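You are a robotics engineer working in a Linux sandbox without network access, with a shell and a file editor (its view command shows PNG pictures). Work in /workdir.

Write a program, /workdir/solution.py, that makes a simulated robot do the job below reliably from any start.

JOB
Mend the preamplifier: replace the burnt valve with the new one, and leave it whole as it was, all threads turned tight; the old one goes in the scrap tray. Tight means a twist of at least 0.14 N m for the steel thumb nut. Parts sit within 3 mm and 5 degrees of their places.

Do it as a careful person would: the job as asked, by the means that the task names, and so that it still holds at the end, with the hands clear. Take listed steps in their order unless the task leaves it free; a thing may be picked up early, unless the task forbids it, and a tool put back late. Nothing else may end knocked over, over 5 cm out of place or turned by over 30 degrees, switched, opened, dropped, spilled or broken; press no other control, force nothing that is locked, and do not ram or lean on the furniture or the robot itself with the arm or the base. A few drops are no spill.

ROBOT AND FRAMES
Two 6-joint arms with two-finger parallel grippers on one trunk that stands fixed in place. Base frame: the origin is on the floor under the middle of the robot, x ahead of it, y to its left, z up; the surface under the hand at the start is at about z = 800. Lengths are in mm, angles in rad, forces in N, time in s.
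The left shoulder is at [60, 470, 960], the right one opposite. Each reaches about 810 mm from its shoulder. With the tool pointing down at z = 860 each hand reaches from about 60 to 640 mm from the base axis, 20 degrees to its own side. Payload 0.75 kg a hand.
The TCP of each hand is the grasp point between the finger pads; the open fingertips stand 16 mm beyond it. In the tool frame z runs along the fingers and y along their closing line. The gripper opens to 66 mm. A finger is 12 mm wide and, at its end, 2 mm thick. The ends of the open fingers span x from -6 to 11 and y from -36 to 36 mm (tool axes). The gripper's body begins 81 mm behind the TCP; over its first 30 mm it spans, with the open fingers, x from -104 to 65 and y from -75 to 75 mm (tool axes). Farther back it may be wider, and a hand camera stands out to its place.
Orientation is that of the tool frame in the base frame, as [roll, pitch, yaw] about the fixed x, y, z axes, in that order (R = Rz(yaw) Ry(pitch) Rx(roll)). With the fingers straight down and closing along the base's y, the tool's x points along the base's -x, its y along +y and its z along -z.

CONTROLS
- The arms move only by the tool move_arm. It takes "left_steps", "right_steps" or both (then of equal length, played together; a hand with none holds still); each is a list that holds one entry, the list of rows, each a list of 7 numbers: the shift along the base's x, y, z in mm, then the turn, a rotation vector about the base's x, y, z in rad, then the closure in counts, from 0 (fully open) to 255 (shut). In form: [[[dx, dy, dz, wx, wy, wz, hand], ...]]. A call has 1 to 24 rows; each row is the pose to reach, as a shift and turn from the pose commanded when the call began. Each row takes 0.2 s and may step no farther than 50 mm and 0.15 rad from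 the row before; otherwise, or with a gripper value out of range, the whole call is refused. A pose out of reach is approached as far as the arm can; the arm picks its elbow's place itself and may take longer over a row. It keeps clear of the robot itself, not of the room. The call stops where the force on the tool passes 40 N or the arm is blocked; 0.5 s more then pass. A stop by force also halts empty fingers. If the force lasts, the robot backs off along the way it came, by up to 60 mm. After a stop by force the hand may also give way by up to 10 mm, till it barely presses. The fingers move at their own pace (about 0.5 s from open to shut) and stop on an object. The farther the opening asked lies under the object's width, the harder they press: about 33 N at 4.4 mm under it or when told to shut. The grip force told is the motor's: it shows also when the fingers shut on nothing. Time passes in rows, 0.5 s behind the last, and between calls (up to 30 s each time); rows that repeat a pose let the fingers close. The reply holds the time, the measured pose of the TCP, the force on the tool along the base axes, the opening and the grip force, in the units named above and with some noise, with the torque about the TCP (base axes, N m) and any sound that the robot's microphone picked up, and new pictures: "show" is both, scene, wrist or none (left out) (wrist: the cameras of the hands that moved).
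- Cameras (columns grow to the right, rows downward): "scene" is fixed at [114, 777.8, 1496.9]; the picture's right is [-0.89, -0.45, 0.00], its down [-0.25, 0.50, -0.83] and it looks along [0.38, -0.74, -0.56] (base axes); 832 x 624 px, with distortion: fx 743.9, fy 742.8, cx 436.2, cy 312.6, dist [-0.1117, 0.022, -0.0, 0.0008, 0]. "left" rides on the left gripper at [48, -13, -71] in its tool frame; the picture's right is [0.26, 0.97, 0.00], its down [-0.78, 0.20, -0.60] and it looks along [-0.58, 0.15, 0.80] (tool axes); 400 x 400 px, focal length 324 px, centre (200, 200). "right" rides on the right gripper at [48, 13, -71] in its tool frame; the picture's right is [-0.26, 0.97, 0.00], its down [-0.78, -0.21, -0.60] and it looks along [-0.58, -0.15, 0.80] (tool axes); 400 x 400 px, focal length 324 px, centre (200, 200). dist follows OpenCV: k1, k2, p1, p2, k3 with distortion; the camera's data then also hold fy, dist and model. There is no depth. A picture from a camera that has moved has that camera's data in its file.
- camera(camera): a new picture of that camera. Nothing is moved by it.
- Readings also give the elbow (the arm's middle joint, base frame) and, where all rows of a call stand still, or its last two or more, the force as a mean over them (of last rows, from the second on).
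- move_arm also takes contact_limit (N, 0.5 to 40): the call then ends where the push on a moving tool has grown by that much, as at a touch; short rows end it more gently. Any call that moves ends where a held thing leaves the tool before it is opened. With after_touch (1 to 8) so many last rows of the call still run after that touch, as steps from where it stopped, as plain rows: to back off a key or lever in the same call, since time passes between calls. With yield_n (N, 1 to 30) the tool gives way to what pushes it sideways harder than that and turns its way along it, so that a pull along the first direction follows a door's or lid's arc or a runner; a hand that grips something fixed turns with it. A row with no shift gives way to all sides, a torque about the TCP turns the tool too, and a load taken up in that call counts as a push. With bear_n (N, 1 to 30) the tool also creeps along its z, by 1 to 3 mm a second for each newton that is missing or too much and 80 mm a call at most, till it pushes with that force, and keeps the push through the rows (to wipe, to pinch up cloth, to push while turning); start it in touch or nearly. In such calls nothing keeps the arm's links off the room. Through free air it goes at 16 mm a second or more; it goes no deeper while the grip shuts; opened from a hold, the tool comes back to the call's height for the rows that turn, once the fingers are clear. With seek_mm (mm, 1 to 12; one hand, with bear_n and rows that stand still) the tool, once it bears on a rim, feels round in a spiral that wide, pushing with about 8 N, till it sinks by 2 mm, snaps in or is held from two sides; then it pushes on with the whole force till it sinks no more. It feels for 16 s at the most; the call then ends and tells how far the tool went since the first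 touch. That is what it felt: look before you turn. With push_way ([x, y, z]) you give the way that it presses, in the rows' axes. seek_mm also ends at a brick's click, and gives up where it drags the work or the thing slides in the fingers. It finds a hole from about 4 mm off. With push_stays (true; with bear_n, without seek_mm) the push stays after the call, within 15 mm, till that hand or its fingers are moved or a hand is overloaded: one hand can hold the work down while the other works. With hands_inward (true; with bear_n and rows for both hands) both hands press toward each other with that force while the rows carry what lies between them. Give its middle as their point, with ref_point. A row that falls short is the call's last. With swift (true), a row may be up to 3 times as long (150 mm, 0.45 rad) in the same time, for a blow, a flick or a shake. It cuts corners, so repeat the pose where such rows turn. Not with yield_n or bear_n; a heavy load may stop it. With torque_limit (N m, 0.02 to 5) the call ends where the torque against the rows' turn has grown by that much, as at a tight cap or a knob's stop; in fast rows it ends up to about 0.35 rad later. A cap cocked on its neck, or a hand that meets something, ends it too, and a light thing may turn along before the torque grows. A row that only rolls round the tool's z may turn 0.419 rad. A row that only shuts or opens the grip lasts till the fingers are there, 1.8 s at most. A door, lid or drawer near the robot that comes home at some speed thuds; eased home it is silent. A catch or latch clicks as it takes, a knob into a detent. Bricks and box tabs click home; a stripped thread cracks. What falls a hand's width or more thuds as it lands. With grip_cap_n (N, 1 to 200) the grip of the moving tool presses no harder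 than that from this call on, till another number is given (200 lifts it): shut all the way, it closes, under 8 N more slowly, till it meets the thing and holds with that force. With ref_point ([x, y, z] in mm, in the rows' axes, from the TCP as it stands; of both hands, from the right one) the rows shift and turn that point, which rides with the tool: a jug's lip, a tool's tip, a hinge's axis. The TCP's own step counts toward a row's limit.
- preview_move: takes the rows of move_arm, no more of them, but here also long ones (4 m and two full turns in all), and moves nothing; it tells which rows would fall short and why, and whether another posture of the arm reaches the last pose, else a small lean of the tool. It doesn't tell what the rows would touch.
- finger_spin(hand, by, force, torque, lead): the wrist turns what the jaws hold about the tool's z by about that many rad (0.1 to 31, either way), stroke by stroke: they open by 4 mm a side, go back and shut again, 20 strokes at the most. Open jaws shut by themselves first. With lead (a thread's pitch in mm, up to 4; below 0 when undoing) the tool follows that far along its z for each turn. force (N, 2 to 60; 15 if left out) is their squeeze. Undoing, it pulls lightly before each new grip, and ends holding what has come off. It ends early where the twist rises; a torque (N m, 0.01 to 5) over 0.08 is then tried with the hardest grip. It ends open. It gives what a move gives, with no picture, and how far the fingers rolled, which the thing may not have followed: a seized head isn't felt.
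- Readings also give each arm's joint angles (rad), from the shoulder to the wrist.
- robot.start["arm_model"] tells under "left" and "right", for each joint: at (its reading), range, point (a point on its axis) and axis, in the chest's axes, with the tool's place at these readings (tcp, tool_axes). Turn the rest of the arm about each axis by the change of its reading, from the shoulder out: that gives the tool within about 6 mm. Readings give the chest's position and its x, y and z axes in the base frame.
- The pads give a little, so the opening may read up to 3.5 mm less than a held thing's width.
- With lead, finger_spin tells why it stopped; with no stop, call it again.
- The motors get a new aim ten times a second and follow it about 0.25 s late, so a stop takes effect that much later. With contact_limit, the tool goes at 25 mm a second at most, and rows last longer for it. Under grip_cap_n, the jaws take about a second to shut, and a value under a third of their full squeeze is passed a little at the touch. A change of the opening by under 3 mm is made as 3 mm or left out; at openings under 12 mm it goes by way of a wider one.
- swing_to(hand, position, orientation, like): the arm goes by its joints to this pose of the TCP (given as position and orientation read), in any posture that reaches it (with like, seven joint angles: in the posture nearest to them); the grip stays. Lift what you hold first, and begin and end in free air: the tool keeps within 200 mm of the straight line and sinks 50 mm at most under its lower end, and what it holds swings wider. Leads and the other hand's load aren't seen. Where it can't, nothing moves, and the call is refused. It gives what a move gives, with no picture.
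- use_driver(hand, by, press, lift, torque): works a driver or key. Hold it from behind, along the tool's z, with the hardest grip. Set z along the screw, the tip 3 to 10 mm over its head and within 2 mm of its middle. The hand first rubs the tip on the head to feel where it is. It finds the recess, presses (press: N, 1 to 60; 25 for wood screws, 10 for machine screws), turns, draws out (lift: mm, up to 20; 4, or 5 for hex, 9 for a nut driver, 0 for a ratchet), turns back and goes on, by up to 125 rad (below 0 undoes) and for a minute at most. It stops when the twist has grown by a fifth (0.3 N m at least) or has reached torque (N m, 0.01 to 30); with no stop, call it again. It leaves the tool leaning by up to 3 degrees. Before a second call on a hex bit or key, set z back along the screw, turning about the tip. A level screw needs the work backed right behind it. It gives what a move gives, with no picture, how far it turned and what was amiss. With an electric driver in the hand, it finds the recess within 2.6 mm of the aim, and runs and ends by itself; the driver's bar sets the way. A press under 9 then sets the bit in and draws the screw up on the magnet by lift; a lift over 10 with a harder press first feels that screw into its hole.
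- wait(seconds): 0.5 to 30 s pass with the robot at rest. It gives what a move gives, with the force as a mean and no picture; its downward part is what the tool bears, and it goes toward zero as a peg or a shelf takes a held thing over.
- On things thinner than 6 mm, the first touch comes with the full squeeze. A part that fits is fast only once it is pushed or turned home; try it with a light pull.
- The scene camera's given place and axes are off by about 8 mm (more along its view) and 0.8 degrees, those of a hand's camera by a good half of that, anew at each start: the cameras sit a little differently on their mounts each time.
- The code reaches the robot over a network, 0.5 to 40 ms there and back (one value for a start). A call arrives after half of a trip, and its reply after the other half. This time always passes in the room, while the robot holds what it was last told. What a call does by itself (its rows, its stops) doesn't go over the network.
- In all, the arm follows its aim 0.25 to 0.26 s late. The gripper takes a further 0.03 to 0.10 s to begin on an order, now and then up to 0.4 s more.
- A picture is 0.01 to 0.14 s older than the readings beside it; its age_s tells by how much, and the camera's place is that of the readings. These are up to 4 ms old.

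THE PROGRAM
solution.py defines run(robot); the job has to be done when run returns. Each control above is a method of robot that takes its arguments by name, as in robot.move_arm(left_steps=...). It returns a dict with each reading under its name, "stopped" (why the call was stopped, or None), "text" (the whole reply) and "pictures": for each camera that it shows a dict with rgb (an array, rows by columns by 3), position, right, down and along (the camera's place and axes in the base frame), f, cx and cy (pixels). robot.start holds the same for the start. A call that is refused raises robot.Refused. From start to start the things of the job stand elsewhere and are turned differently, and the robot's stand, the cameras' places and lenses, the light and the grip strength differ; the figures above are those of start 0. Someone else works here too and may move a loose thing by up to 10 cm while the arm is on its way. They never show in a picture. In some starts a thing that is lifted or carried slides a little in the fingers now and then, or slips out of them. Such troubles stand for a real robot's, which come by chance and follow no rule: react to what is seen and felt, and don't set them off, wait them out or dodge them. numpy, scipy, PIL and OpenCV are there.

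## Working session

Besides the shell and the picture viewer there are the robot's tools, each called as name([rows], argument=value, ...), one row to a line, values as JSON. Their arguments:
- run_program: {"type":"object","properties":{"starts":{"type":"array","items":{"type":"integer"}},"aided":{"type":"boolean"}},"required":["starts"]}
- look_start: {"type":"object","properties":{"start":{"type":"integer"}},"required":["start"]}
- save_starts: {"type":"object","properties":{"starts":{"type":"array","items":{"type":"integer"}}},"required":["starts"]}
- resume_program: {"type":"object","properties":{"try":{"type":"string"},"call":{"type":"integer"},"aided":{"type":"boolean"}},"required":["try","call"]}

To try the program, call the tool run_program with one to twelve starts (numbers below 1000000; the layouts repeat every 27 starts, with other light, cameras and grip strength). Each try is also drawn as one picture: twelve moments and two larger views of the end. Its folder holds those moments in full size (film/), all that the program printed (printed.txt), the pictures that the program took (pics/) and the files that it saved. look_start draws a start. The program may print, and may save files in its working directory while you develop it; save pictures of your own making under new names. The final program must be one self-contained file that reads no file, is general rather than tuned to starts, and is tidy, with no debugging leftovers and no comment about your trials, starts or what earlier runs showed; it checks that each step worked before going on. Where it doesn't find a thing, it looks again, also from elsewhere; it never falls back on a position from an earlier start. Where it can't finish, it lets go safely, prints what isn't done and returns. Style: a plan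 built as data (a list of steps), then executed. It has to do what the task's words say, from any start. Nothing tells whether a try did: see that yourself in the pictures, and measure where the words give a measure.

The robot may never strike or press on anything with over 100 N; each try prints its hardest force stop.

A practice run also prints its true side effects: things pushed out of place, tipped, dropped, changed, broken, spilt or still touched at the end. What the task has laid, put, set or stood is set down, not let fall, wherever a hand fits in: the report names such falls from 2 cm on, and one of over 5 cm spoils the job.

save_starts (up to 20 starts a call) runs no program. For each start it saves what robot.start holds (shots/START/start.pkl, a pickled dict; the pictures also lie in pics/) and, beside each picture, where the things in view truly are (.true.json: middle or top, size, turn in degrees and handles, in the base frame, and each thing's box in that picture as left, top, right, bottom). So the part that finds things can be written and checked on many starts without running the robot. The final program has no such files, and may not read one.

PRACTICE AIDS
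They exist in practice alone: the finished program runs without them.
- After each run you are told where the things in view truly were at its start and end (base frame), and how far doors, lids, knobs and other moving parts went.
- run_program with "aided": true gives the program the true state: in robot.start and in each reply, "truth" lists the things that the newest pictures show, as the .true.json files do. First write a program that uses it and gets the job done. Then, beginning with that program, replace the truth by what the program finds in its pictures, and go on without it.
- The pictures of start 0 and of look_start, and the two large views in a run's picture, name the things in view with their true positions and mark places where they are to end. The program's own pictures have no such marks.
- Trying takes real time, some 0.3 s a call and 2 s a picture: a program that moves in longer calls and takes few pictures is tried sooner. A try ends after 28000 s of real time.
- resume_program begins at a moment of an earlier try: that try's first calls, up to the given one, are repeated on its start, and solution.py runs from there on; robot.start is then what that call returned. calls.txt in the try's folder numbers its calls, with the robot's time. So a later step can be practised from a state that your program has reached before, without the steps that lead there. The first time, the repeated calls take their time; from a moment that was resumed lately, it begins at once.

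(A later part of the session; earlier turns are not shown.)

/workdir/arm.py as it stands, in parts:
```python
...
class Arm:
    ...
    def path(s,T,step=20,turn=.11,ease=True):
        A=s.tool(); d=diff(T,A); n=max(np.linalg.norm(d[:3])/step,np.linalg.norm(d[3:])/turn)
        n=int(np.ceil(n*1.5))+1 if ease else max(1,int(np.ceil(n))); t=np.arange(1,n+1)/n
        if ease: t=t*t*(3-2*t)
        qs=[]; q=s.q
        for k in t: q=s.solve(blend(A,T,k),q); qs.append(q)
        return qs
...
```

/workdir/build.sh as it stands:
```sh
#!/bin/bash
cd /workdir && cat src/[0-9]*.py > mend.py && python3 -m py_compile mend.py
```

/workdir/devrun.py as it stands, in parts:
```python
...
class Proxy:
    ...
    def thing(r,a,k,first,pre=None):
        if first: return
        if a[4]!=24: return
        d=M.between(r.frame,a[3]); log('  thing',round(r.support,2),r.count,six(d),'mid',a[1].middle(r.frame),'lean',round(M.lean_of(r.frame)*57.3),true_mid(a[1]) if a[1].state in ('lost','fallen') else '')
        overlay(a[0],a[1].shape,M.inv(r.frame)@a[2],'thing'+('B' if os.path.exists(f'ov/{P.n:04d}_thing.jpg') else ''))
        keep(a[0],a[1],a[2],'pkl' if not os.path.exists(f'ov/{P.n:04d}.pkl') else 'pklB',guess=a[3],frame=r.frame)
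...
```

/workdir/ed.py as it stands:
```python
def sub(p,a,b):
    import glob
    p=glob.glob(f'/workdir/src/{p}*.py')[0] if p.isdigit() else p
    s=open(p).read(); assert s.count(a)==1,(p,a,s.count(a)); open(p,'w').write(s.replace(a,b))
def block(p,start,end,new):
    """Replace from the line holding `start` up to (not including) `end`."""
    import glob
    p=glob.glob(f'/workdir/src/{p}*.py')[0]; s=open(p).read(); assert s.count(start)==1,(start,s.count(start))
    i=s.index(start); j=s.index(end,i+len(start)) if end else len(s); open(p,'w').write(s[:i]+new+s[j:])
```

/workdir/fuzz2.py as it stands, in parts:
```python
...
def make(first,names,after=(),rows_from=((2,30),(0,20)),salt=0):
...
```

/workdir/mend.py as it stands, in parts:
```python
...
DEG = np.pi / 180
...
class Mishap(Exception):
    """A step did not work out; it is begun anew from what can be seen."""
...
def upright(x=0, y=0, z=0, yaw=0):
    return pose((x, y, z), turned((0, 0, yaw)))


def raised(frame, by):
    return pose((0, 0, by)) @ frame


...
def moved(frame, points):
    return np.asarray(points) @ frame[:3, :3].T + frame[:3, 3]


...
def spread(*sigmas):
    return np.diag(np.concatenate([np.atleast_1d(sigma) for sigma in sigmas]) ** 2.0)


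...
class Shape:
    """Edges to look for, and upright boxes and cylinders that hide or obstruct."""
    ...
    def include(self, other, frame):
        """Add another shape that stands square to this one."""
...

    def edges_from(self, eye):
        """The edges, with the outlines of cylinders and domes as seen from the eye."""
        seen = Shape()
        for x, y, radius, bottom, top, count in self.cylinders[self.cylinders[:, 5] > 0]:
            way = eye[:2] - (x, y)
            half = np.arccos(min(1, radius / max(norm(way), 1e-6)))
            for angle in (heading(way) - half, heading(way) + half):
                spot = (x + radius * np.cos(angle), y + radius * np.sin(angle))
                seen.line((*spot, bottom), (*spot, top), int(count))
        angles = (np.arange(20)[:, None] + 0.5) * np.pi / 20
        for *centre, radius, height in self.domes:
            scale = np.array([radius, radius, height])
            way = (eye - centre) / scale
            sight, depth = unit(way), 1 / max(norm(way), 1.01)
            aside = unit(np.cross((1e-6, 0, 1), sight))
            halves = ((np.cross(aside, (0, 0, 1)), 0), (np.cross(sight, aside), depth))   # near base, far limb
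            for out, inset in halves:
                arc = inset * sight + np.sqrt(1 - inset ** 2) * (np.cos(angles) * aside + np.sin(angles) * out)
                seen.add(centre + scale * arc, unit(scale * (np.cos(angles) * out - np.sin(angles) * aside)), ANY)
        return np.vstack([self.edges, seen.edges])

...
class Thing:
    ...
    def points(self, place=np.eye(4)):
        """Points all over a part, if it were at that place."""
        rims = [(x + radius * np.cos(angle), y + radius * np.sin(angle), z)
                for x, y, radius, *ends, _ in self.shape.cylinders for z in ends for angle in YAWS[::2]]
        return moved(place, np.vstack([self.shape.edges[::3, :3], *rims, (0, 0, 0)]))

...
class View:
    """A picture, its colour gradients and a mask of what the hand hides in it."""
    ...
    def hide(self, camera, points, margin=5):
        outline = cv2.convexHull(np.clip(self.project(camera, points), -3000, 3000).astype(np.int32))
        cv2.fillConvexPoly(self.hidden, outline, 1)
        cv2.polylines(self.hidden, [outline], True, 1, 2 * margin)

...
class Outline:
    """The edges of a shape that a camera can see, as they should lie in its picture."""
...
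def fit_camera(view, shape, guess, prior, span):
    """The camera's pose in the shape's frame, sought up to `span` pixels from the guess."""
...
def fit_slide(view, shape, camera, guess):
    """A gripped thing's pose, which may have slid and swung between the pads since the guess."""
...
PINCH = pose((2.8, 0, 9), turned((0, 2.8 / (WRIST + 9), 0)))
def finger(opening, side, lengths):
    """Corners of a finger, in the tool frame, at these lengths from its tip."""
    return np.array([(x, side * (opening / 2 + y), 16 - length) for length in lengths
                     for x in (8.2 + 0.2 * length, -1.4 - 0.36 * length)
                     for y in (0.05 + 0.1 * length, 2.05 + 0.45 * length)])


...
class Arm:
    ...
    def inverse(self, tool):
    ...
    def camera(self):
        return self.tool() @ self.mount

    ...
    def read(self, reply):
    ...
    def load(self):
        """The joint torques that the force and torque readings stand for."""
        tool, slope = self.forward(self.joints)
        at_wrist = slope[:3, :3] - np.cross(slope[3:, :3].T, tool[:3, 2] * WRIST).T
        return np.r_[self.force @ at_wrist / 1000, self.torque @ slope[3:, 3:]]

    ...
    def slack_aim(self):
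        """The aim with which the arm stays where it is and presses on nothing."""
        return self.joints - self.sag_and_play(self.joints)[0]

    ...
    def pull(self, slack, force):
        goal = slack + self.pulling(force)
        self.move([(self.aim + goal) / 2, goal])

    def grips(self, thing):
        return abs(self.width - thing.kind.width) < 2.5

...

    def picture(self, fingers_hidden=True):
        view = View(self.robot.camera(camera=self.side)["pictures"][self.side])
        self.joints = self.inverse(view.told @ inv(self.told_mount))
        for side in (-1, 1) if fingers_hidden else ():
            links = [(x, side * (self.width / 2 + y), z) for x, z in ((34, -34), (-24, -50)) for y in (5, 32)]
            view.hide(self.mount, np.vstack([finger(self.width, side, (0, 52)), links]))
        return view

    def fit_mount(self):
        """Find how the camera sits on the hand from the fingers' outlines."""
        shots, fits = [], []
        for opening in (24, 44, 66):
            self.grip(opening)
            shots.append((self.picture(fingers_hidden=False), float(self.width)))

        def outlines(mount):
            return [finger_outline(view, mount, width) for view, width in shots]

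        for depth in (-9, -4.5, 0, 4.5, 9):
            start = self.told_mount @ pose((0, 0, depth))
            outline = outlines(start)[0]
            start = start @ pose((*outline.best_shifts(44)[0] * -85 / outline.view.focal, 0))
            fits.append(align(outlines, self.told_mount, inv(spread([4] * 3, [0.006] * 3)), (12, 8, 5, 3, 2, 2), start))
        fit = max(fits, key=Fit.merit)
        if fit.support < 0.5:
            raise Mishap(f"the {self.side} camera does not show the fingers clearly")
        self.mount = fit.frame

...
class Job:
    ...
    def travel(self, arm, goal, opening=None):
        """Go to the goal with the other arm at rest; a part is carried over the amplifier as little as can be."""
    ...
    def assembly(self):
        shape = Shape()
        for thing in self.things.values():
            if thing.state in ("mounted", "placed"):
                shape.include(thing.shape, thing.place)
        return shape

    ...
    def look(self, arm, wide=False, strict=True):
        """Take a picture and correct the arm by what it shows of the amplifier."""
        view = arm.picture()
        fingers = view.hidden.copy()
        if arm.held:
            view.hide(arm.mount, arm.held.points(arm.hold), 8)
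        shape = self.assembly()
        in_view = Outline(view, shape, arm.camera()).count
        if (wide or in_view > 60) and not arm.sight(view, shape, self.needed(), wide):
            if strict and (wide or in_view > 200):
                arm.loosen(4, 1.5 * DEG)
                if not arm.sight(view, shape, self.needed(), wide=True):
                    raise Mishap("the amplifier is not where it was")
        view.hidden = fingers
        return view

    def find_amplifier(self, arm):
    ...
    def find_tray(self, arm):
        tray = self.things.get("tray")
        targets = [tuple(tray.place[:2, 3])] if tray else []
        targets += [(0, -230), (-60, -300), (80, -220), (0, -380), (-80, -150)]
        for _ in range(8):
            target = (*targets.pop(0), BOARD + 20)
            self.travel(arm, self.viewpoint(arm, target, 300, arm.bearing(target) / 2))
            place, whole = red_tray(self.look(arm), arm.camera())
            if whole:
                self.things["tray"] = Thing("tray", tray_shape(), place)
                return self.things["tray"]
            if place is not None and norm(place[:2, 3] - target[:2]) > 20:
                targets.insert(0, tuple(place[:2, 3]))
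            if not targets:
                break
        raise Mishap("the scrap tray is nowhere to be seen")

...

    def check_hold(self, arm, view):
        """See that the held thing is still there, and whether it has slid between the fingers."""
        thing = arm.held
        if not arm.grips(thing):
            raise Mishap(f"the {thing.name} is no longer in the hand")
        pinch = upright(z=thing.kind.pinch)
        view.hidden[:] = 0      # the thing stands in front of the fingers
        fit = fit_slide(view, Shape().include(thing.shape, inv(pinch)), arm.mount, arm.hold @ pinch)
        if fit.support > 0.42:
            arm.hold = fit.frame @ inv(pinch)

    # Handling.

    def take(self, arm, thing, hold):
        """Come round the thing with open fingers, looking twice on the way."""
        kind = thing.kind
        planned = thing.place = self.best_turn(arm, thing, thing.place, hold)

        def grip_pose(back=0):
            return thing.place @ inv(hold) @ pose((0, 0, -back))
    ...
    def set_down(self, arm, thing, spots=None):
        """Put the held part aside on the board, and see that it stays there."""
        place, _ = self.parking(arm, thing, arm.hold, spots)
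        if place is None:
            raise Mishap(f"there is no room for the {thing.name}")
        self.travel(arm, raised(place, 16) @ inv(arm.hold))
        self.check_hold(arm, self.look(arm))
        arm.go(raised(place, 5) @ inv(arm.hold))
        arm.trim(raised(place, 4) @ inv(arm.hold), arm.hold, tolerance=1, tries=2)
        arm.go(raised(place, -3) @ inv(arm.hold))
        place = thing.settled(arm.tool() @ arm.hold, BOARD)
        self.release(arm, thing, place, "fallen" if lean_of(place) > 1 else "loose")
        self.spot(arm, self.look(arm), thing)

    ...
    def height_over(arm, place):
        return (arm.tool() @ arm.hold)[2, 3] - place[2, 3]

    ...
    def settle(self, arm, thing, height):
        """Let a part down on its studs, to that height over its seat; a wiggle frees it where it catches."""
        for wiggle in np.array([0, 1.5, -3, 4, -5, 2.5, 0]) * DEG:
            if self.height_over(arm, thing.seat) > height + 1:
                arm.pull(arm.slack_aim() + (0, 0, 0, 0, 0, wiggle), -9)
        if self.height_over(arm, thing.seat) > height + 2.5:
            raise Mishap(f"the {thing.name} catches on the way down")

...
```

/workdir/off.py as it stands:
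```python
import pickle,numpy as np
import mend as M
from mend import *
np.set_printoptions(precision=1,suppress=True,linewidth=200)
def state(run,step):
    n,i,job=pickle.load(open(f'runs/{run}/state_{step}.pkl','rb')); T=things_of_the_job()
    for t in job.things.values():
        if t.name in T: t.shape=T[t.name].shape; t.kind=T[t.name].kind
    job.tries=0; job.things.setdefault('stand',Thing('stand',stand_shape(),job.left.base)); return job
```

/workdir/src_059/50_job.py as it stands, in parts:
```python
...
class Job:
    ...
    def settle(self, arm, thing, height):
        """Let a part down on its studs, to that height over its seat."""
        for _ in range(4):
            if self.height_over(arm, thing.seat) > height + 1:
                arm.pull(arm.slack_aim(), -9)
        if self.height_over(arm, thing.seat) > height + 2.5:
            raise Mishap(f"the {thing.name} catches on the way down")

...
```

```bash
cd /workdir; grep -n -B22 -A14 MISHAP runs/061_start110/trace.txt | grep -E 'hover|touch|pull|land|MISHAP|settle|enter|slide|release|STEP' | cut -c1-150 | head -70
```

```text
119- 224   368   touch -0.1 [ 0.3  0.3 -0.1 -0.1  0.   0.1] seat [0.6 0.4]
121- 227   372   land 6.4 [-0.8 -0.9 12.7] [-6.7  5.5  3.1]
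122- 228   373   pull -9 [ -0.5  -3.6 950.7] [ 3.2 -2.2 14.4] 51.1 lifting -12.8
123- 228   373   touch -0.0 [ 0.8  0.  -0.  -0.4 -0.  -0.1] seat [-0.7 -0.9]
125- 236   382   land 5.2 [ 1.  -1.3 12.7] [ 5.7 -4.4 12.3]
126- 237   383   pull -9 [  1.1  -3.8 950.8] [ 4.  -3.3 15.6] 51.1 lifting -13.5
127- 237   383   touch 0.1 [ 0.2  0.2  0.1 -0.3 -0.2  0. ] seat [ 0.9 -1.2]
129- 240   387   land 5.0 [-0.3  2.2  9.8] [-3.3  3.2  3.3]
130- 241   388   pull -9 [ -0.3   0.4 943.7] [ 4.9 -4.2 10.5] 51.1 lifting -8.1
131- 242   389   pull -9 [ -0.3   0.2 943.8] [-8.6  7.7  9. ] 51.1 lifting -13.6
132- 242   389   touch -6.8 [-1.3 -0.5 -6.8 -0.9  1.4  0.3] seat [-0.6  3.2]
133- 242   389   enter guard left pinch [ -0.3   0.2 943.8] yaw -90 tilt 2 [-8.6  7.7  9. ] 51.1 
134- 243   390   pull -9 [ -0.3   0.3 943.8] [-9.5  6.6  8.7] 51.1 lifting -13.3
135- 244   391   pull -9 [ -0.3   0.3 943.8] [-8.1  7.2  9.4] 51.1 lifting -13.8
136- 245   392   pull -9 [ -0.2   0.3 943.8] [ 7.3 -6.4 15.9] 51.1 lifting -12.2
137- 246   393   pull -9 [ -1.6  -0.5 943.5] [-8.3  8.5  8.8] 51.1 lifting -13.6
138- 247   394   pull -9 [ -0.7  -0.3 943.5] [-0.8 -0.9 13.2] 51.1 lifting -13.4
139- 248   395   pull -9 [ -0.4  -0.5 943.5] [ 7.6 -3.9 16.5] 51.1 lifting -13.4
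140- 249   396   pull -9 [ -0.4  -0.5 943.5] [ 2.3 -1.9 14.1] 51.1 lifting -13.1
141: 249   396 MISHAP the guard catches on the way down
143- 257   413   slide 0.89 [-0.5  0.   0.4 -0.   2.6  0.1] err (array([0.7, 0.6, 1.9]), 3)
144- 259   415   slide 0.90 [-0. -0.  0. -0.  0.  0.] err (array([0.6, 1. , 1.6]), 0)
145- 260   416   hover guard left pinch [  1.3  -3.4 957.8] yaw -90 tilt 3 [0.1 0.  2.8] 51.1 
147- 267   425   land 6.0 [-0.1 -0.2  9. ] [-3.4  1.4  2.4]
148- 268   426   pull -9 [ -1.1  -1.5 938.4] [ 4.4 -4.2  6.3] 51.1 lifting -4.0
149- 269   427   pull -9 [ -1.3  -1.3 936.6] [ 8.9 -5.6 14.5] 51.1 lifting -10.6
150- 270   428   pull -9 [ -1.2  -1.4 936.6] [ 8.8 -6.4 17.5] 51.1 lifting -13.4
151- 270   428   touch -13.8 [ -1.4  -1.7 -13.8  -1.6   1.2   0. ] seat [-1.7  1.4]
152- 270   428   enter guard left pinch [ -1.2  -1.4 936.6] yaw -90 tilt 2 [ 8.8 -6.4 17.5] 51.1 
153- 270   428   settle guard left pinch [ -1.2  -1.4 936.6] yaw -90 tilt 2 [ 8.8 -6.4 17.5] 51.1 
154- 273   431   release guard left pinch [ -1.4   0.3 960.1] yaw -90 tilt 2 [ 0.4  0.4 -7.3] 66.0 
155- 273   431 STEP 101 take_off guard
236- 388   572   touch 0.1 [ 1.   0.3  0.1 -0.7  0.3 -0. ] seat [ 0.6 -0.3]
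238- 392   578   land 6.4 [-1.1 -0.2 12.9] [-7.6  6.   2.6]
239- 393   578   pull -9 [ -0.6  -1.8 949.5] [ 8.9 -7.  15.9] 51.1 lifting -11.4
240- 393   578   touch 0.2 [ 0.1 -0.2  0.2 -0.8  0.1 -0. ] seat [-0.9 -0.2]
242- 397   584   land 6.0 [ 0.9 -1.5 13. ] [-6.3  5.2  2.4]
243- 398   584   pull -9 [  1.1  -3.2 949.6] [ 8.8 -7.4 17.5] 51.1 lifting -12.8
244- 398   584   touch 0.2 [0.5 0.4 0.2 0.4 0.1 0.1] seat [ 1.  -1.5]
246- 405   593   land 6.6 [-0.3  2.1 11.6] [-6.1  4.5  1.3]
247- 406   594   pull -9 [ -0.7   1.2 943.6] [ 3.4 -2.8  8. ] 51.1 lifting -6.3
248- 407   595   pull -9 [ -0.5   1.1 942.7] [ 4.3 -4.4 11.1] 51.1 lifting -8.8
249- 407   595   touch -6.6 [-1.1 -0.7 -6.6 -1.1  1.2  0.2] seat [-0.9  3. ]
250- 407   595   enter guard left pinch [ -0.5   1.1 942.7] yaw -90 tilt 2 [ 4.3 -4.4 11.1] 51.1 
251- 408   596   pull -9 [ -0.5   1.1 942.7] [ 7.2 -6.5 16. ] 51.1 lifting -12.4
252- 409   597   pull -9 [ -0.5   0.9 942.7] [-4.8  3.8  9.9] 51.1 lifting -12.4
253- 410   598   pull -9 [ -0.5   1.1 942.6] [-1.3 -0.5 12. ] 51.1 lifting -12.4
254- 411   598   pull -9 [ -1.4   0.4 942.4] [-7.2  7.3  9.4] 51.1 lifting -13.5
255- 412   600   pull -9 [ -0.9   0.6 942.4] [ 3.  -4.3 13.7] 51.1 lifting -11.9
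256- 413   600   pull -9 [ -1.4   0.6 942.3] [-6.   3.8  7.5] 51.1 lifting -10.4
257- 414   601   pull -9 [ -1.3   0.5 942.3] [-0.8  0.8 12.6] 51.1 lifting -13.2
258: 414   601 MISHAP the guard catches on the way down
260- 422   618   slide 0.89 [-0.3  0.   0.2 -0.1  2.8  0. ] err (array([0.5, 2.3, 1.5]), 3)
261- 424   620   slide 0.89 [-0.1 -0.   0.1 -0.1  0.   0. ] err (array([1. , 1.8, 2.1]), 0)
262- 425   622   hover guard left pinch [  0.1  -2.1 955.1] yaw -90 tilt 3 [ 2.2 -2.6  4.3] 51.1 
264- 428   626   land 5.7 [-0.8 -0.1  7.7] [-9.7  6.8 -1.9]
265- 429   626   pull -9 [ -1.2  -0.7 937.5] [ 1.4 -0.8  2.6] 51.1 lifting -2.0
266- 430   627   pull -9 [ -0.9  -0.7 935.2] [ 6.3 -4.5 11.9] 51.1 lifting -9.0
267- 431   628   pull -9 [ -0.8  -0.8 935.1] [-4.8  3.4 11. ] 51.1 lifting -13.2
268- 431   628   touch -14.0 [ -0.9  -1.2 -14.   -1.3   1.   -0.2] seat [-1.2  0.9]
269- 431   628   enter guard left pinch [ -0.8  -0.8 935.1] yaw -90 tilt 2 [-4.8  3.4 11. ] 51.1 
270- 431   628   settle guard left pinch [ -0.8  -0.8 935.1] yaw -90 tilt 2 [-4.8  3.4 11. ] 51.1 
271- 434   632   release guard left pinch [ -1.1   1.2 962.4] yaw -90 tilt 2 [ 0.2 -0.7 -6.2] 66.0 
272- 434   632 STEP 105 take_off guard
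295- 469   676   slide 0.91 [-1.6 -0.1 -0.3 -0.   0.1 -0.1] err (array([-1.2,  2. ,  0.8]), 0)
296- 471   678   slide 0.91 [-0.1 -0.   0.  -0.   0.   0. ] err (array([-1. ,  0.1,  2. ]), 1)
297- 472   679   hover guard left pinch [  0.8  -0.4 956.1] yaw -90 tilt 0 [ 14.9 -14.    1.3] 51.1 
299- 478   687   land 5.0 [ 0.6 -0.2 13.1] [-7.5  5.5  2.7]
300- 479   688   pull -9 [  0.8  -1.2 949.9] [-6.   5.3 10.3] 51.1 lifting -13.5
301- 479   688   touch 0.4 [ 0.1  0.6  0.4 -0.3 -0.1  0.1] seat [ 0.6 -0.1]
```

```bash
cd /workdir; sed -n '/STEP 100/,$p' runs/061_start110/trace.txt | grep -E 'STEP.*put|slide|touch|MISHAP|shut|sight' | cut -c1-150 | awk '/STEP/{p=1} p' | head -75
```

```text
 196   333 STEP 100 put_on guard
 198   334   sight left 0.83 240 [-0.5 -0.  -0.1 -0.   0.   0.1] at [  4.3 245.  891.9]
 206   343   shut guard left pinch [  7.1 247.4 827.7] yaw -90 tilt 0 [-7.2  1.2  0.6] 51.1 
 210   352   slide 0.90 [-1.7 -0.1 -0.2 -0.  -0.1  0. ] err (array([-1.8,  1. ,  1.1]), 0)
 212   353   slide 0.89 [-0.1 -0.1  0.1 -0.   0.   0. ] err (array([-0.5, -1.1,  1.4]), 0)
 220   363   touch -0.1 [ 0.6  0.8 -0.1 -0.   0.2 -0. ] seat [ 0.8 -0.6]
 224   368   touch -0.1 [ 0.3  0.3 -0.1 -0.1  0.   0.1] seat [0.6 0.4]
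 228   373   touch -0.0 [ 0.8  0.  -0.  -0.4 -0.  -0.1] seat [-0.7 -0.9]
 237   383   touch 0.1 [ 0.2  0.2  0.1 -0.3 -0.2  0. ] seat [ 0.9 -1.2]
 242   389   touch -6.8 [-1.3 -0.5 -6.8 -0.9  1.4  0.3] seat [-0.6  3.2]
 249   396 MISHAP the guard catches on the way down
 254   405   sight left 0.78 50 [-2.4 -1.9 -0.  -0.   0.   0.2] at [ -33.4   82.1 1078.7]
 257   413   slide 0.89 [-0.5  0.   0.4 -0.   2.6  0.1] err (array([0.7, 0.6, 1.9]), 3)
 259   415   slide 0.90 [-0. -0.  0. -0.  0.  0.] err (array([0.6, 1. , 1.6]), 0)
 270   428   touch -13.8 [ -1.4  -1.7 -13.8  -1.6   1.2   0. ] seat [-1.7  1.4]
 275   432   sight left 0.66 404 [ 1.2 -0.2  0.1  0.   0.   0.1] at [ -1.1  -3.3 999. ]
 277   434   sight left 0.66 390 [ 0.3  0.   0.1  0.   0.  -0. ] at [ -1.   -2.8 964.2]
 283   441   shut guard left pinch [  0.7   0.6 937.7] yaw -90 tilt 0 [ 0.1 -1.   1.7] 51.1 
 287   450   slide 0.80 [-1.3 -0.  -0.7 -0.  -0.4 -0.1] err (array([-0.6,  2.6, -0.8]), 1)
 294   457   sight left 0.68 62 [ 1.4  1.5 -0.3  0.   0.  -0.1] at [  6.3 244.9 860.2]
 294   457 STEP 102 put_on guard
 296   458   sight left 0.83 237 [ 0.1  0.1  0.  -0.   0.  -0.1] at [  3.9 244.5 891.1]
 304   467   shut guard left pinch [  6.2 248.7 826.7] yaw -91 tilt 0 [1.8 0.1 0.1] 51.1 
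 308   476   slide 0.89 [-1.8 -0.1 -0.2 -0.1 -0.1 -0. ] err (array([-0.9,  1.7,  1.2]), 1)
 310   477   slide 0.87 [-0.1 -0.1  0.1 -0.1  0.   0. ] err (array([-0.5, -0.2,  2.2]), 0)
 315   483   touch -0.1 [-0.   0.3 -0.1 -0.3  0.2  0. ] seat [0.3 0. ]
 318   487   touch 0.1 [ 0.6  0.   0.1 -0.3  0.6  0. ] seat [0.3 0.1]
 327   498   touch 0.1 [ 0.  -0.2  0.1 -0.5  0.1  0. ] seat [-1.  -0.2]
 332   504   touch -0.2 [ 0.2  0.9 -0.2 -0.1  0.5  0. ] seat [ 1.6 -1.2]
 341   514   touch -13.8 [ -1.2   0.2 -13.8  -1.1   0.9  -0.1] seat [0.1 3.1]
 346   519   sight left 0.68 400 [-0.4 -1.6  0.1  0.   0.   0.1] at [  -1.1   -5.2 1001.8]
 348   520   sight left 0.64 373 [ 0.1 -0.2  0.2 -0.  -0.   0. ] at [ -0.1  -3.2 966.3]
 352   525   shut guard left pinch [  0.1  -0.6 937. ] yaw -90 tilt 1 [-7.7  4.7 -0.5] 51.1 
 356   534   slide 0.82 [-0.9 -0.1 -0.8 -0.  -0.3 -0. ] err (array([-2. ,  1.6,  0.4]), 0)
 363   541   sight left 0.77 80 [ 0.7  1.6 -0.3  0.   0.  -0.1] at [  6.1 245.4 861.3]
 363   541 STEP 104 put_on guard
 365   542   sight left 0.85 232 [ 0.2  0.2  0.1 -0.  -0.  -0.1] at [  4.1 246.6 889.6]
 372   550   shut guard left pinch [  5.1 249.8 826.2] yaw -90 tilt 0 [-0.2  0.  -0.8] 51.1 
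 376   558   slide 0.86 [-1.7 -0.1  0.1 -0.1 -0.  -0.2] err (array([-1. ,  1.4,  2. ]), 0)
 378   560   slide 0.88 [ 0.  -0.   0.  -0.1  0.  -0. ] err (array([-0.9, -0.3,  1.7]), 0)
 383   566   touch 0.2 [ 0.6 -0.1  0.2 -0.6  0.2 -0.1] seat [-0.1 -0.6]
 388   572   touch 0.1 [ 1.   0.3  0.1 -0.7  0.3 -0. ] seat [ 0.6 -0.3]
 393   578   touch 0.2 [ 0.1 -0.2  0.2 -0.8  0.1 -0. ] seat [-0.9 -0.2]
 398   584   touch 0.2 [0.5 0.4 0.2 0.4 0.1 0.1] seat [ 1.  -1.5]
 407   595   touch -6.6 [-1.1 -0.7 -6.6 -1.1  1.2  0.2] seat [-0.9  3. ]
 414   601 MISHAP the guard catches on the way down
 419   610   sight left 0.81 50 [-1.4 -2.  -0.  -0.  -0.   0.1] at [ -33.7   83.5 1079.1]
 422   618   slide 0.89 [-0.3  0.   0.2 -0.1  2.8  0. ] err (array([0.5, 2.3, 1.5]), 3)
 424   620   slide 0.89 [-0.1 -0.   0.1 -0.1  0.   0. ] err (array([1. , 1.8, 2.1]), 0)
 431   628   touch -14.0 [ -0.9  -1.2 -14.   -1.3   1.   -0.2] seat [-1.2  0.9]
 436   633   sight left 0.7 408 [0.9 0.4 0.1 0.  0.  0.1] at [  -0.4   -1.2 1001.4]
 438   634   sight left 0.62 368 [ 0.2 -0.1  0.2  0.  -0.   0. ] at [ -0.5  -4.4 964.6]
 444   642   shut guard left pinch [  0.6   0.3 937.8] yaw -90 tilt 0 [ 1.7 -2.3  2.5] 51.1 
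 448   650   slide 0.83 [-1.  -0.  -0.7 -0.  -0.4 -0. ] err (array([-1.1,  1.6,  0.6]), 0)
 455   658   sight left 0.68 60 [ 0.7  1.3 -0.2  0.   0.  -0.1] at [  6.2 245.5 859.6]
 455   658 STEP 106 put_on guard
 457   659   sight left 0.83 237 [ 0.5  0.3  0.1 -0.  -0.  -0.1] at [  5.8 246.3 891.4]
 465   668   shut guard left pinch [  6.2 250.2 826.1] yaw -90 tilt 0 [-7.7  0.6  0.3] 51.1 
 469   676   slide 0.91 [-1.6 -0.1 -0.3 -0.   0.1 -0.1] err (array([-1.2,  2. ,  0.8]), 0)
 471   678   slide 0.91 [-0.1 -0.   0.  -0.   0.   0. ] err (array([-1. ,  0.1,  2. ]), 1)
 479   688   touch 0.4 [ 0.1  0.6  0.4 -0.3 -0.1  0.1] seat [ 0.6 -0.1]
 484   694   touch -6.7 [-2.1 -1.3 -6.7 -0.8  1.   0.7] seat [-1.   2.8]
 491   700 MISHAP the guard catches on the way down
 496   709   sight left 0.83 50 [-1.2 -2.1 -0.  -0.  -0.   0.1] at [ -31.5   83.1 1080.7]
 499   718   slide 0.90 [-0.4  0.   0.1 -0.1  3.4  0. ] err (array([0.1, 2.2, 1.8]), 4)
 501   719   slide 0.92 [-0.1 -0.   0.1 -0.   0.   0.1] err (array([0.6, 2.5, 1.2]), 0)
 507   726   touch -13.5 [ -0.8  -1.1 -13.5  -1.7   1.3  -0.1] seat [-1.1  0.8]
 512   731   sight left 0.72 406 [ 0.7  0.6 -0.1  0.   0.  -0. ] at [   1.7   -3.  1005.2]
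 514   732   sight left 0.67 374 [0.2 0.  0.1 0.  0.  0.1] at [  2.5  -2.4 964.8]
 520   739   shut guard left pinch [  0.    0.2 935.5] yaw -90 tilt 0 [-0.4  0.8  0.8] 51.1 
 524   748   slide 0.81 [-0.8 -0.  -0.7 -0.1 -0.4 -0.1] err (array([-1.6,  1.5,  0.8]), 0)
 530   754   sight left 0.9 104 [ 0.8  1.3 -0.1  0.  -0.  -0.1] at [  7.  245.9 864.4]
 530   754 STEP 108 put_on guard
 532   756   sight left 0.86 241 [ 0.2  0.2  0.  -0.   0.  -0.1] at [  5.3 245.5 892.5]
 540   764   shut guard left pinch [  5.8 250.1 827.3] yaw -90 tilt 0 [2.4 0.  0.2] 51.1 
```

```bash
cd /workdir; python3 - <<'E'
import cv2,numpy as np,glob
fs=['0208_','0210_slide','0212_slide','0254_amp','0275_amp']
ims=[]
for f in fs:
    g=glob.glob(f'runs/061_start110/ov/{f}*.jpg')
    if g: ims.append(cv2.resize(cv2.imread(g[0]),(380,380),interpolation=cv2.INTER_AREA))
cv2.imwrite('/tmp/a.png',np.hstack(ims))
E
```

```text
(no output)
```

View /tmp/a.png

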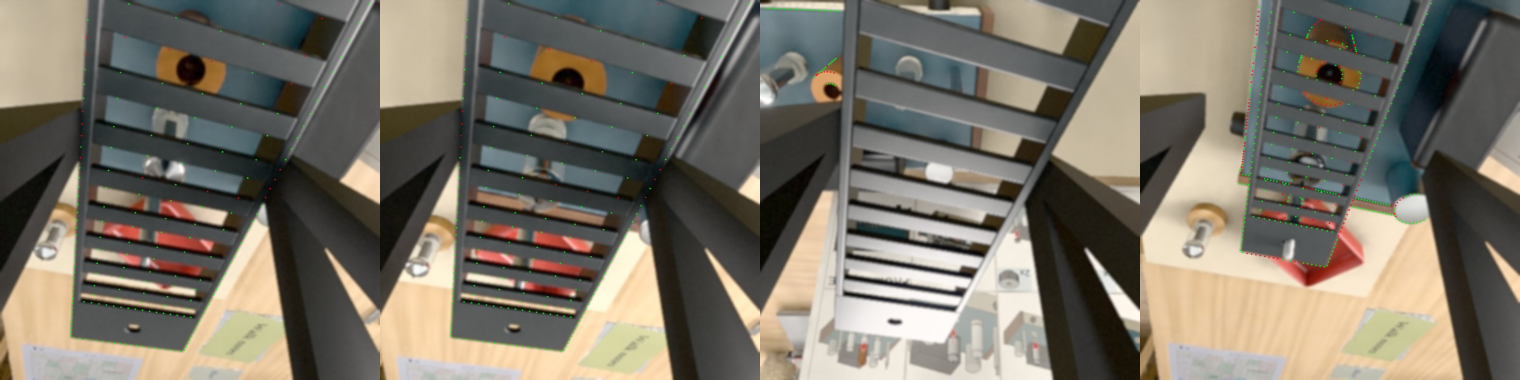

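```bash
cd /workdir; cat > t91.py <<'E'
from off import *
import glob,sys,re,cv2,devrun
ims=[]
for d in sorted(glob.glob('runs/061_start*')):
    job=state(d[5:],100); L=open(d+'/trace.txt').read().split('\n')
    shape=job.assembly(); g=job.things['guard']
    for f in sorted(glob.glob(d+'/ov/*.slide')):
        r=pickle.load(open(f,'rb'))
        if r['name']!='guard' or abs(r['tool'][1,3])>20: continue
        view=View(r['pic']); pinch=upright(z=12)
        fit=fit_slide(view,Shape().include(g.shape,inv(pinch)),r['mount'],r['guess']); hold=fit.frame@inv(pinch)
        for side in (-1,1):
            links=[(x,side*(r['width']/2+y),z) for x,z in ((34,-34),(-24,-50)) for y in (5,32)]
            view.hide(r['mount'],np.vstack([finger(r['width'],side,(0,52)),links]))
        for box in g.shape.boxes: view.hide(r['mount'],moved(hold,list(product(*box.reshape(2,3).T))),int(sys.argv[1]))
        cam=r['tool']@r['mount']; n=Outline(view,shape,cam).count
        fit=fit_camera(view,shape,cam,inv(spread(2.5,2.5,1,0.3*DEG,0.3*DEG,0.4*DEG)),10)
        corr=(fit.frame@inv(cam)@r['tool']@PINCH)[:3,3]-(r['tool']@PINCH)[:3,3]
        nxt=[l for l in L if ' touch ' in l and int(l.split()[0])>r['n']]; k=next(i for i,l in enumerate(nxt) if float(l.split()[3])<-4)
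        print(d[-3:],r['n'],'z',round(r['tool'][2,3]),n,round(fit.support,2),'corr',corr,'| touches',k+1,nxt[k].split()[3],nxt[k].split('seat')[1])
        if d[-3:]=='110' and len(ims)<3:
            im=cv2.resize(np.ascontiguousarray(np.asarray(r['pic']['rgb'])[...,::-1]),None,fx=2,fy=2); im[cv2.resize(view.hidden,None,fx=2,fy=2)>0]//=3
            for c,col in ((cam,(0,0,255)),(fit.frame,(0,255,0))):
                for p in Outline(view,shape,c).pixels: cv2.circle(im,tuple((p*2).astype(int)),2,col,-1)
            ims.append(cv2.resize(im[:600,100:700],(450,450),interpolation=cv2.INTER_AREA))
cv2.imwrite('/tmp/a.png',np.hstack(ims))
E
python3 t91.py 2; rm -f trace.txt
```

```text
108 232 z 987 115 0.93 corr [ 0.3 -1.   0.3] | touches 1 -13.4  [-1.8  1. ]
108 234 z 971 95 0.85 corr [ 0.4 -1.3  0.2] | touches 1 -13.4  [-1.8  1. ]
108 280 z 988 112 0.94 corr [ 0.1 -0.8 -0.1] | touches 1 -13.8  [-1.8  0.2]
108 282 z 971 111 0.87 corr [-0.1 -0.9  0.4] | touches 1 -13.8  [-1.8  0.2]
108 329 z 989 86 0.87 corr [-0.4 -0.7  0. ] | touches 1 -13.9  [-1.5  0.2]
108 331 z 975 116 0.9 corr [-0.3 -0.5  0. ] | touches 1 -13.9  [-1.5  0.2]
108 381 z 988 81 0.88 corr [-0.5 -0.4 -0.1] | touches 1 -13.1  [-1.   0.4]
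108 383 z 972 110 0.81 corr [-0.5 -0.6  0.4] | touches 1 -13.1  [-1.   0.4]
108 428 z 990 90 0.94 corr [-0.4 -0.4 -0. ] | touches 1 -12.9  [-1.1  0.4]
108 430 z 972 114 0.87 corr [-0.6 -0.6  0.3] | touches 1 -12.9  [-1.1  0.4]
109 199 z 988 54 0.82 corr [-0.7 -0.8 -0.1] | touches 2 -14.1  [0.1 3.5]
109 201 z 973 87 0.84 corr [-0.5 -1.4 -0.3] | touches 2 -14.1  [0.1 3.5]
109 255 z 989 87 0.85 corr [-0.6 -0.6 -0.2] | touches 2 -14.3  [-0.1  3. ]
109 257 z 974 88 0.78 corr [-0.5 -0.5 -0. ] | touches 2 -14.3  [-0.1  3. ]
109 307 z 986 57 0.88 corr [-0.8 -0.4 -0. ] | touches 1 -14.2  [-0.1  2.7]
109 309 z 972 84 0.85 corr [-0.5 -0.4 -0.2] | touches 1 -14.2  [-0.1  2.7]
109 357 z 987 73 0.88 corr [-0.5 -0.7 -0.4] | touches 2 -13.3  [-0.5  2.9]
109 359 z 973 83 0.85 corr [-0.6 -0.5 -0. ] | touches 2 -13.3  [-0.5  2.9]
109 438 z 989 60 0.82 corr [ 0.1 -0.4 -0. ] | touches 2 -14.5  [-0.3  2.6]
109 440 z 974 91 0.85 corr [-0.2 -0.6  0. ] | touches 2 -14.5  [-0.3  2.6]
110 210 z 989 50 0.71 corr [-1.1 -0.9  0. ] | touches 5 -6.8  [-0.6  3.2]
110 212 z 972 81 0.87 corr [-0.9 -1.4  0. ] | touches 5 -6.8  [-0.6  3.2]
110 257 z 987 85 0.82 corr [ 1.   0.4 -0.1] | touches 1 -13.8  [-1.7  1.4]
110 259 z 973 83 0.89 corr [1.  0.4 0.1] | touches 1 -13.8  [-1.7  1.4]
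110 308 z 986 48 0.78 corr [-1.1 -0.8  0. ] | touches 5 -13.8  [0.1 3.1]
110 310 z 975 86 0.89 corr [-0.8 -0.9  0.1] | touches 5 -13.8  [0.1 3.1]
110 376 z 987 50 0.77 corr [-0.6 -0.6 -0. ] | touches 5 -6.6  [-0.9  3. ]
110 378 z 972 89 0.73 corr [-0.5 -0.5  0.1] | touches 5 -6.6  [-0.9  3. ]
110 422 z 988 46 0.87 corr [ 0.7  1.2 -0.1] | touches 1 -14.0  [-1.2  0.9]
110 424 z 974 59 0.9 corr [ 0.7  1.2 -0. ] | touches 1 -14.0  [-1.2  0.9]
110 469 z 987 49 0.84 corr [-0.6 -0.6 -0.1] | touches 2 -6.7  [-1.   2.8]
110 471 z 972 84 0.78 corr [-0.8 -0.8  0.2] | touches 2 -6.7  [-1.   2.8]
110 499 z 988 51 0.86 corr [ 0.3  1.7 -0.2] | touches 1 -13.5  [-1.1  0.8]
110 501 z 973 60 0.83 corr [ 0.2  1.4 -0.1] | touches 1 -13.5  [-1.1  0.8]
110 544 z 988 48 0.72 corr [-0.4 -0.6 -0.1] | touches 7 -14.0  [-0.   2.8]
110 546 z 971 82 0.83 corr [-0.7 -0.5  0.1] | touches 7 -14.0  [-0.   2.8]
111 202 z 990 50 0.86 corr [-0.6 -0.5 -0. ] | touches 2 -13.2  [-0.7  3.2]
111 204 z 975 88 0.87 corr [-0.7 -0.5 -0.1] | touches 2 -13.2  [-0.7  3.2]
111 260 z 988 53 0.88 corr [-0.8 -0.1 -0. ] | touches 2 -13.8  [-0.8  3. ]
111 262 z 973 81 0.91 corr [-0.9 -0.3  0.1] | touches 2 -13.8  [-0.8  3. ]
111 311 z 988 52 0.88 corr [-0.6 -0.2 -0.1] | touches 1 -13.1  [-0.3  3. ]
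111 313 z 974 83 0.91 corr [-0.8 -0.   0.1] | touches 1 -13.1  [-0.3  3. ]
111 360 z 990 52 0.86 corr [-0.6 -0.2 -0.1] | touches 2 -13.6  [-0.6  2.8]
111 362 z 973 85 0.87 corr [-0.9 -0.2  0.2] | touches 2 -13.6  [-0.6  2.8]
111 421 z 987 54 0.9 corr [-0.5  0.1 -0.1] | touches 1 -13.5  [-0.8  2.4]
111 423 z 971 84 0.91 corr [-0.8  0.2 -0.1] | touches 1 -13.5  [-0.8  2.4]
112 214 z 989 60 0.88 corr [ 1.1 -0.4  0. ] | touches 1 -13.6  [-1.8 -0.2]
112 216 z 975 68 0.86 corr [ 0.9 -0.6  0. ] | touches 1 -13.6  [-1.8 -0.2]
112 264 z 987 60 0.92 corr [ 0.2 -0.2 -0. ] | touches 1 -13.5  [-0.7 -0.5]
112 266 z 973 87 0.88 corr [-0.2 -0.3  0.3] | touches 1 -13.5  [-0.7 -0.5]
112 314 z 987 66 0.92 corr [ 0.1 -0.1 -0.2] | touches 1 -13.8  [-0.4 -1. ]
112 316 z 971 85 0.89 corr [-0.3 -0.   0.4] | touches 1 -13.8  [-0.4 -1. ]
112 359 z 985 59 0.91 corr [-0.4  0.1 -0. ] | touches 1 -13.7  [ 0.1 -1. ]
112 361 z 971 86 0.89 corr [-0.4 -0.1  0.2] | touches 1 -13.7  [ 0.1 -1. ]
112 403 z 987 59 0.82 corr [-0.2 -0.3 -0. ] | touches 1 -13.5  [-0.2 -0.9]
112 405 z 971 84 0.89 corr [-0.4  0.1  0.3] | touches 1 -13.5  [-0.2 -0.9]
113 219 z 990 83 0.87 corr [-0.7 -0.9  0. ] | touches 1 -13.9  [-2.6  0.9]
113 221 z 975 111 0.84 corr [-0.4 -0.7 -0. ] | touches 1 -13.9  [-2.6  0.9]
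113 272 z 989 82 0.89 corr [-0.8 -0.4 -0.1] | touches 1 -13.8  [-2.3  0.6]
113 274 z 973 100 0.87 corr [-0.5 -0.6 -0.1] | touches 1 -13.8  [-2.3  0.6]
113 317 z 989 83 0.87 corr [-0.6 -0.6 -0.1] | touches 1 -13.9  [-2.2  0.5]
113 319 z 972 103 0.84 corr [-0.6 -0.8 -0.2] | touches 1 -13.9  [-2.2  0.5]
113 362 z 990 81 0.83 corr [-0.4 -0.3 -0.1] | touches 1 -13.7  [-2.4  0.2]
113 364 z 975 113 0.85 corr [-0.3 -0.3 -0.1] | touches 1 -13.7  [-2.4  0.2]
113 418 z 987 81 0.84 corr [-0.4 -0.3 -0.1] | touches 1 -13.7  [-2.2  0.3]
113 420 z 973 112 0.81 corr [-0.4 -0.3 -0.1] | touches 1 -13.7  [-2.2  0.3]
```

View /tmp/a.png

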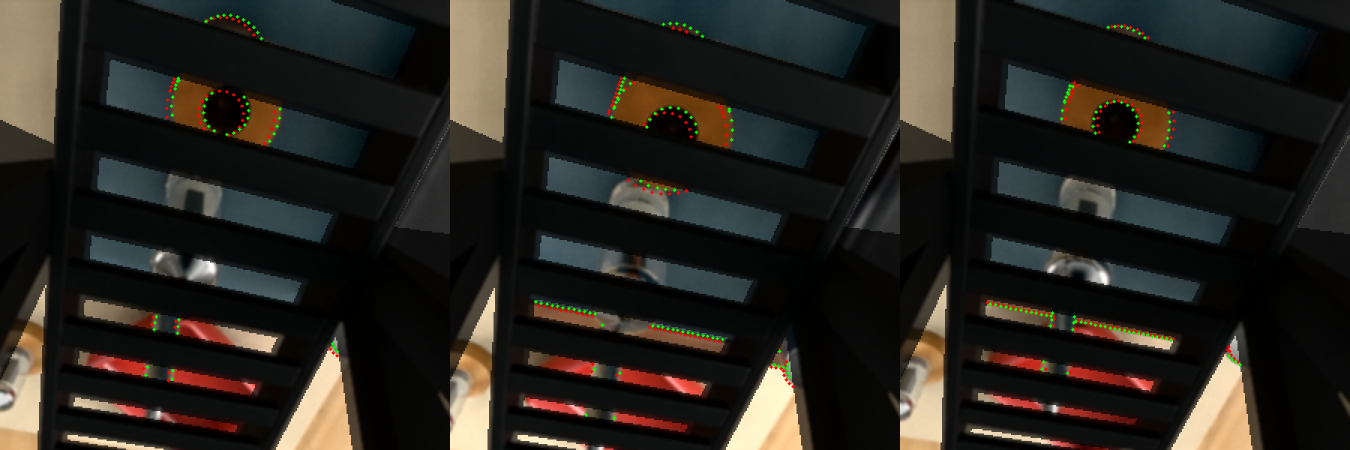

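```bash
cd /workdir; python3 - <<'E'
from ed import *
sub('50','''        """Let a part down on its studs, to that height over its seat; a wiggle frees it where it catches."""
        for wiggle in np.array([0, 1.5, -3, 4, -5, 2.5, 0]) * DEG:
            if self.height_over(arm, thing.seat) > height + 1:
                arm.pull(arm.slack_aim() + (0, 0, 0, 0, 0, wiggle), -9)
''','''        """Let a part down on its studs, to that height over its seat."""
        for _ in range(3):
            if self.height_over(arm, thing.seat) > height + 1:
                arm.pull(arm.slack_aim(), -9)
''')
block('40','    def picture(self','    def fit_mount(self','''    def snapshot(self):
        view = View(self.robot.camera(camera=self.side)["pictures"][self.side])
        self.joints = self.inverse(view.told @ inv(self.told_mount))
        return view

    def picture(self):
        """A view with the fingers and what they hold masked out."""
        view = self.snapshot()
        if self.held:
            self.check_hold(view)
            for corners in self.held.shape.corners():
                view.hide(self.mount, moved(self.hold, corners), 3)
            if self.held.kind.round:
                view.hide(self.mount, self.held.points(self.hold), 8)
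        for side in (-1, 1):
            links = [(x, side * (self.width / 2 + y), z) for x, z in ((34, -34), (-24, -50)) for y in (5, 32)]
            view.hide(self.mount, np.vstack([finger(self.width, side, (0, 52)), links]))
        return view

    def check_hold(self, view):
        """See that the held thing is still there, and whether it has slid between the fingers."""
        if not self.grips(self.held):
            raise Mishap(f"the {self.held.name} is no longer in the hand")
        pinch = upright(z=self.held.kind.pinch)
        fit = fit_slide(view, Shape().include(self.held.shape, inv(pinch)), self.mount, self.hold @ pinch)
        if fit.support > 0.42:
            self.hold = fit.frame @ inv(pinch)

''')
sub('40','self.picture(fingers_hidden=False)','self.snapshot()')
block('50','    def check_hold(self','    # Handling.','')
sub('50','''        fingers = view.hidden.copy()
        if arm.held:
            view.hide(arm.mount, arm.held.points(arm.hold), 8)
        shape = self.assembly()
''','''        shape = self.assembly()
''')
sub('50','''        view.hidden = fingers
        return view
''','''        return view
''')
sub('50','in_view > 60','in_view > 40')
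sub('50','''        self.travel(arm, raised(place, 16) @ inv(arm.hold))
        self.check_hold(arm, self.look(arm))
''','''        self.travel(arm, raised(place, 16) @ inv(arm.hold))
        self.look(arm)
''')
sub('50','''            self.check_hold(arm, self.look(arm))
''','''            self.look(arm)
''')
sub('20','''    def edges_from(self, eye):''','''    def corners(self):
        return [list(product(*box.reshape(2, 3).T)) for box in self.boxes]

    def edges_from(self, eye):''')
E
./build.sh; grep -n "check_hold\|fingers_hidden" mend.py devrun.py; python3 -m pyflakes mend.py 2>&1 | head
```

```text
mend.py:1094:            self.check_hold(view)
mend.py:1104:    def check_hold(self, view):
python3.13: No module named pyflakes
```

```bash
cd /workdir; for d in runs/059_start{58,59,62,64,69,72,76,79}; do awk '/STEP/{name=$6" "$7} / sight /{n=$1; s=$5"/"$6} / slide /{t=t" "(n==$1?s:"blind")} / hover /{printf "%s:%s | ",name,t; t=""} /set_down|release/{t=""} END{print ""}' $d/trace.txt; done
```

```text
new valve: 0.68/93 0.69/100 | can : 0.61/95 0.61/105 | guard : blind blind | left nut: 0.78/163 0.69/147 | right nut: 0.71/104 0.79/98 | 
new valve: 0.9/82 0.79/68 | can : 0.62/112 0.69/130 | guard : blind blind | left nut: 0.77/155 0.82/148 | right nut: 0.73/110 0.76/107 | 
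new valve: 0.67/128 0.67/113 | can : 0.65/135 0.69/140 | guard : blind blind | left nut: 0.75/188 0.73/168 | right nut: 0.72/121 0.71/118 | 
new valve: 0.81/91 0.82/76 | can : 0.66/128 0.69/131 | guard : blind blind | guard : blind blind | left nut: 0.91/133 0.94/124 | right nut: 0.78/96 0.79/99 | 
new valve: 0.64/81 0.5/94 | can : 0.48/108 0.66/114 | guard : blind blind | guard : blind blind | left nut: 0.78/146 0.8/134 | right nut: 0.84/155 0.86/141 | 
new valve: 0.82/110 0.82/69 | can : 0.53/96 0.66/111 | guard : blind blind | left nut: 0.85/112 0.81/105 | right nut: 0.95/136 0.96/122 | 
new valve: 0.62/140 0.56/116 | can : 0.69/122 0.73/109 | guard : blind blind | left nut: 0.75/197 0.69/173 | right nut: 0.8/138 0.79/134 | 
new valve: 0.78/98 0.72/109 | can : 0.61/133 0.69/147 | guard : blind blind | guard : blind blind | left nut: 0.83/180 0.84/165 | right nut: 0.91/213 0.93/201 | 
```

```bash
cd /workdir; cat > solution.py <<'E'
import sys; sys.path.insert(0,'/workdir')
def run(robot):
    import devrun,fuzz2,mend
    devrun.run(robot,attempts=3,script=fuzz2.make(mend.PLAN[:4],['guard']*4,[('put_on','guard'),('take_off','guard')],rows_from=((2,36),(0,24))))
E
```

```text
(no output)
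```

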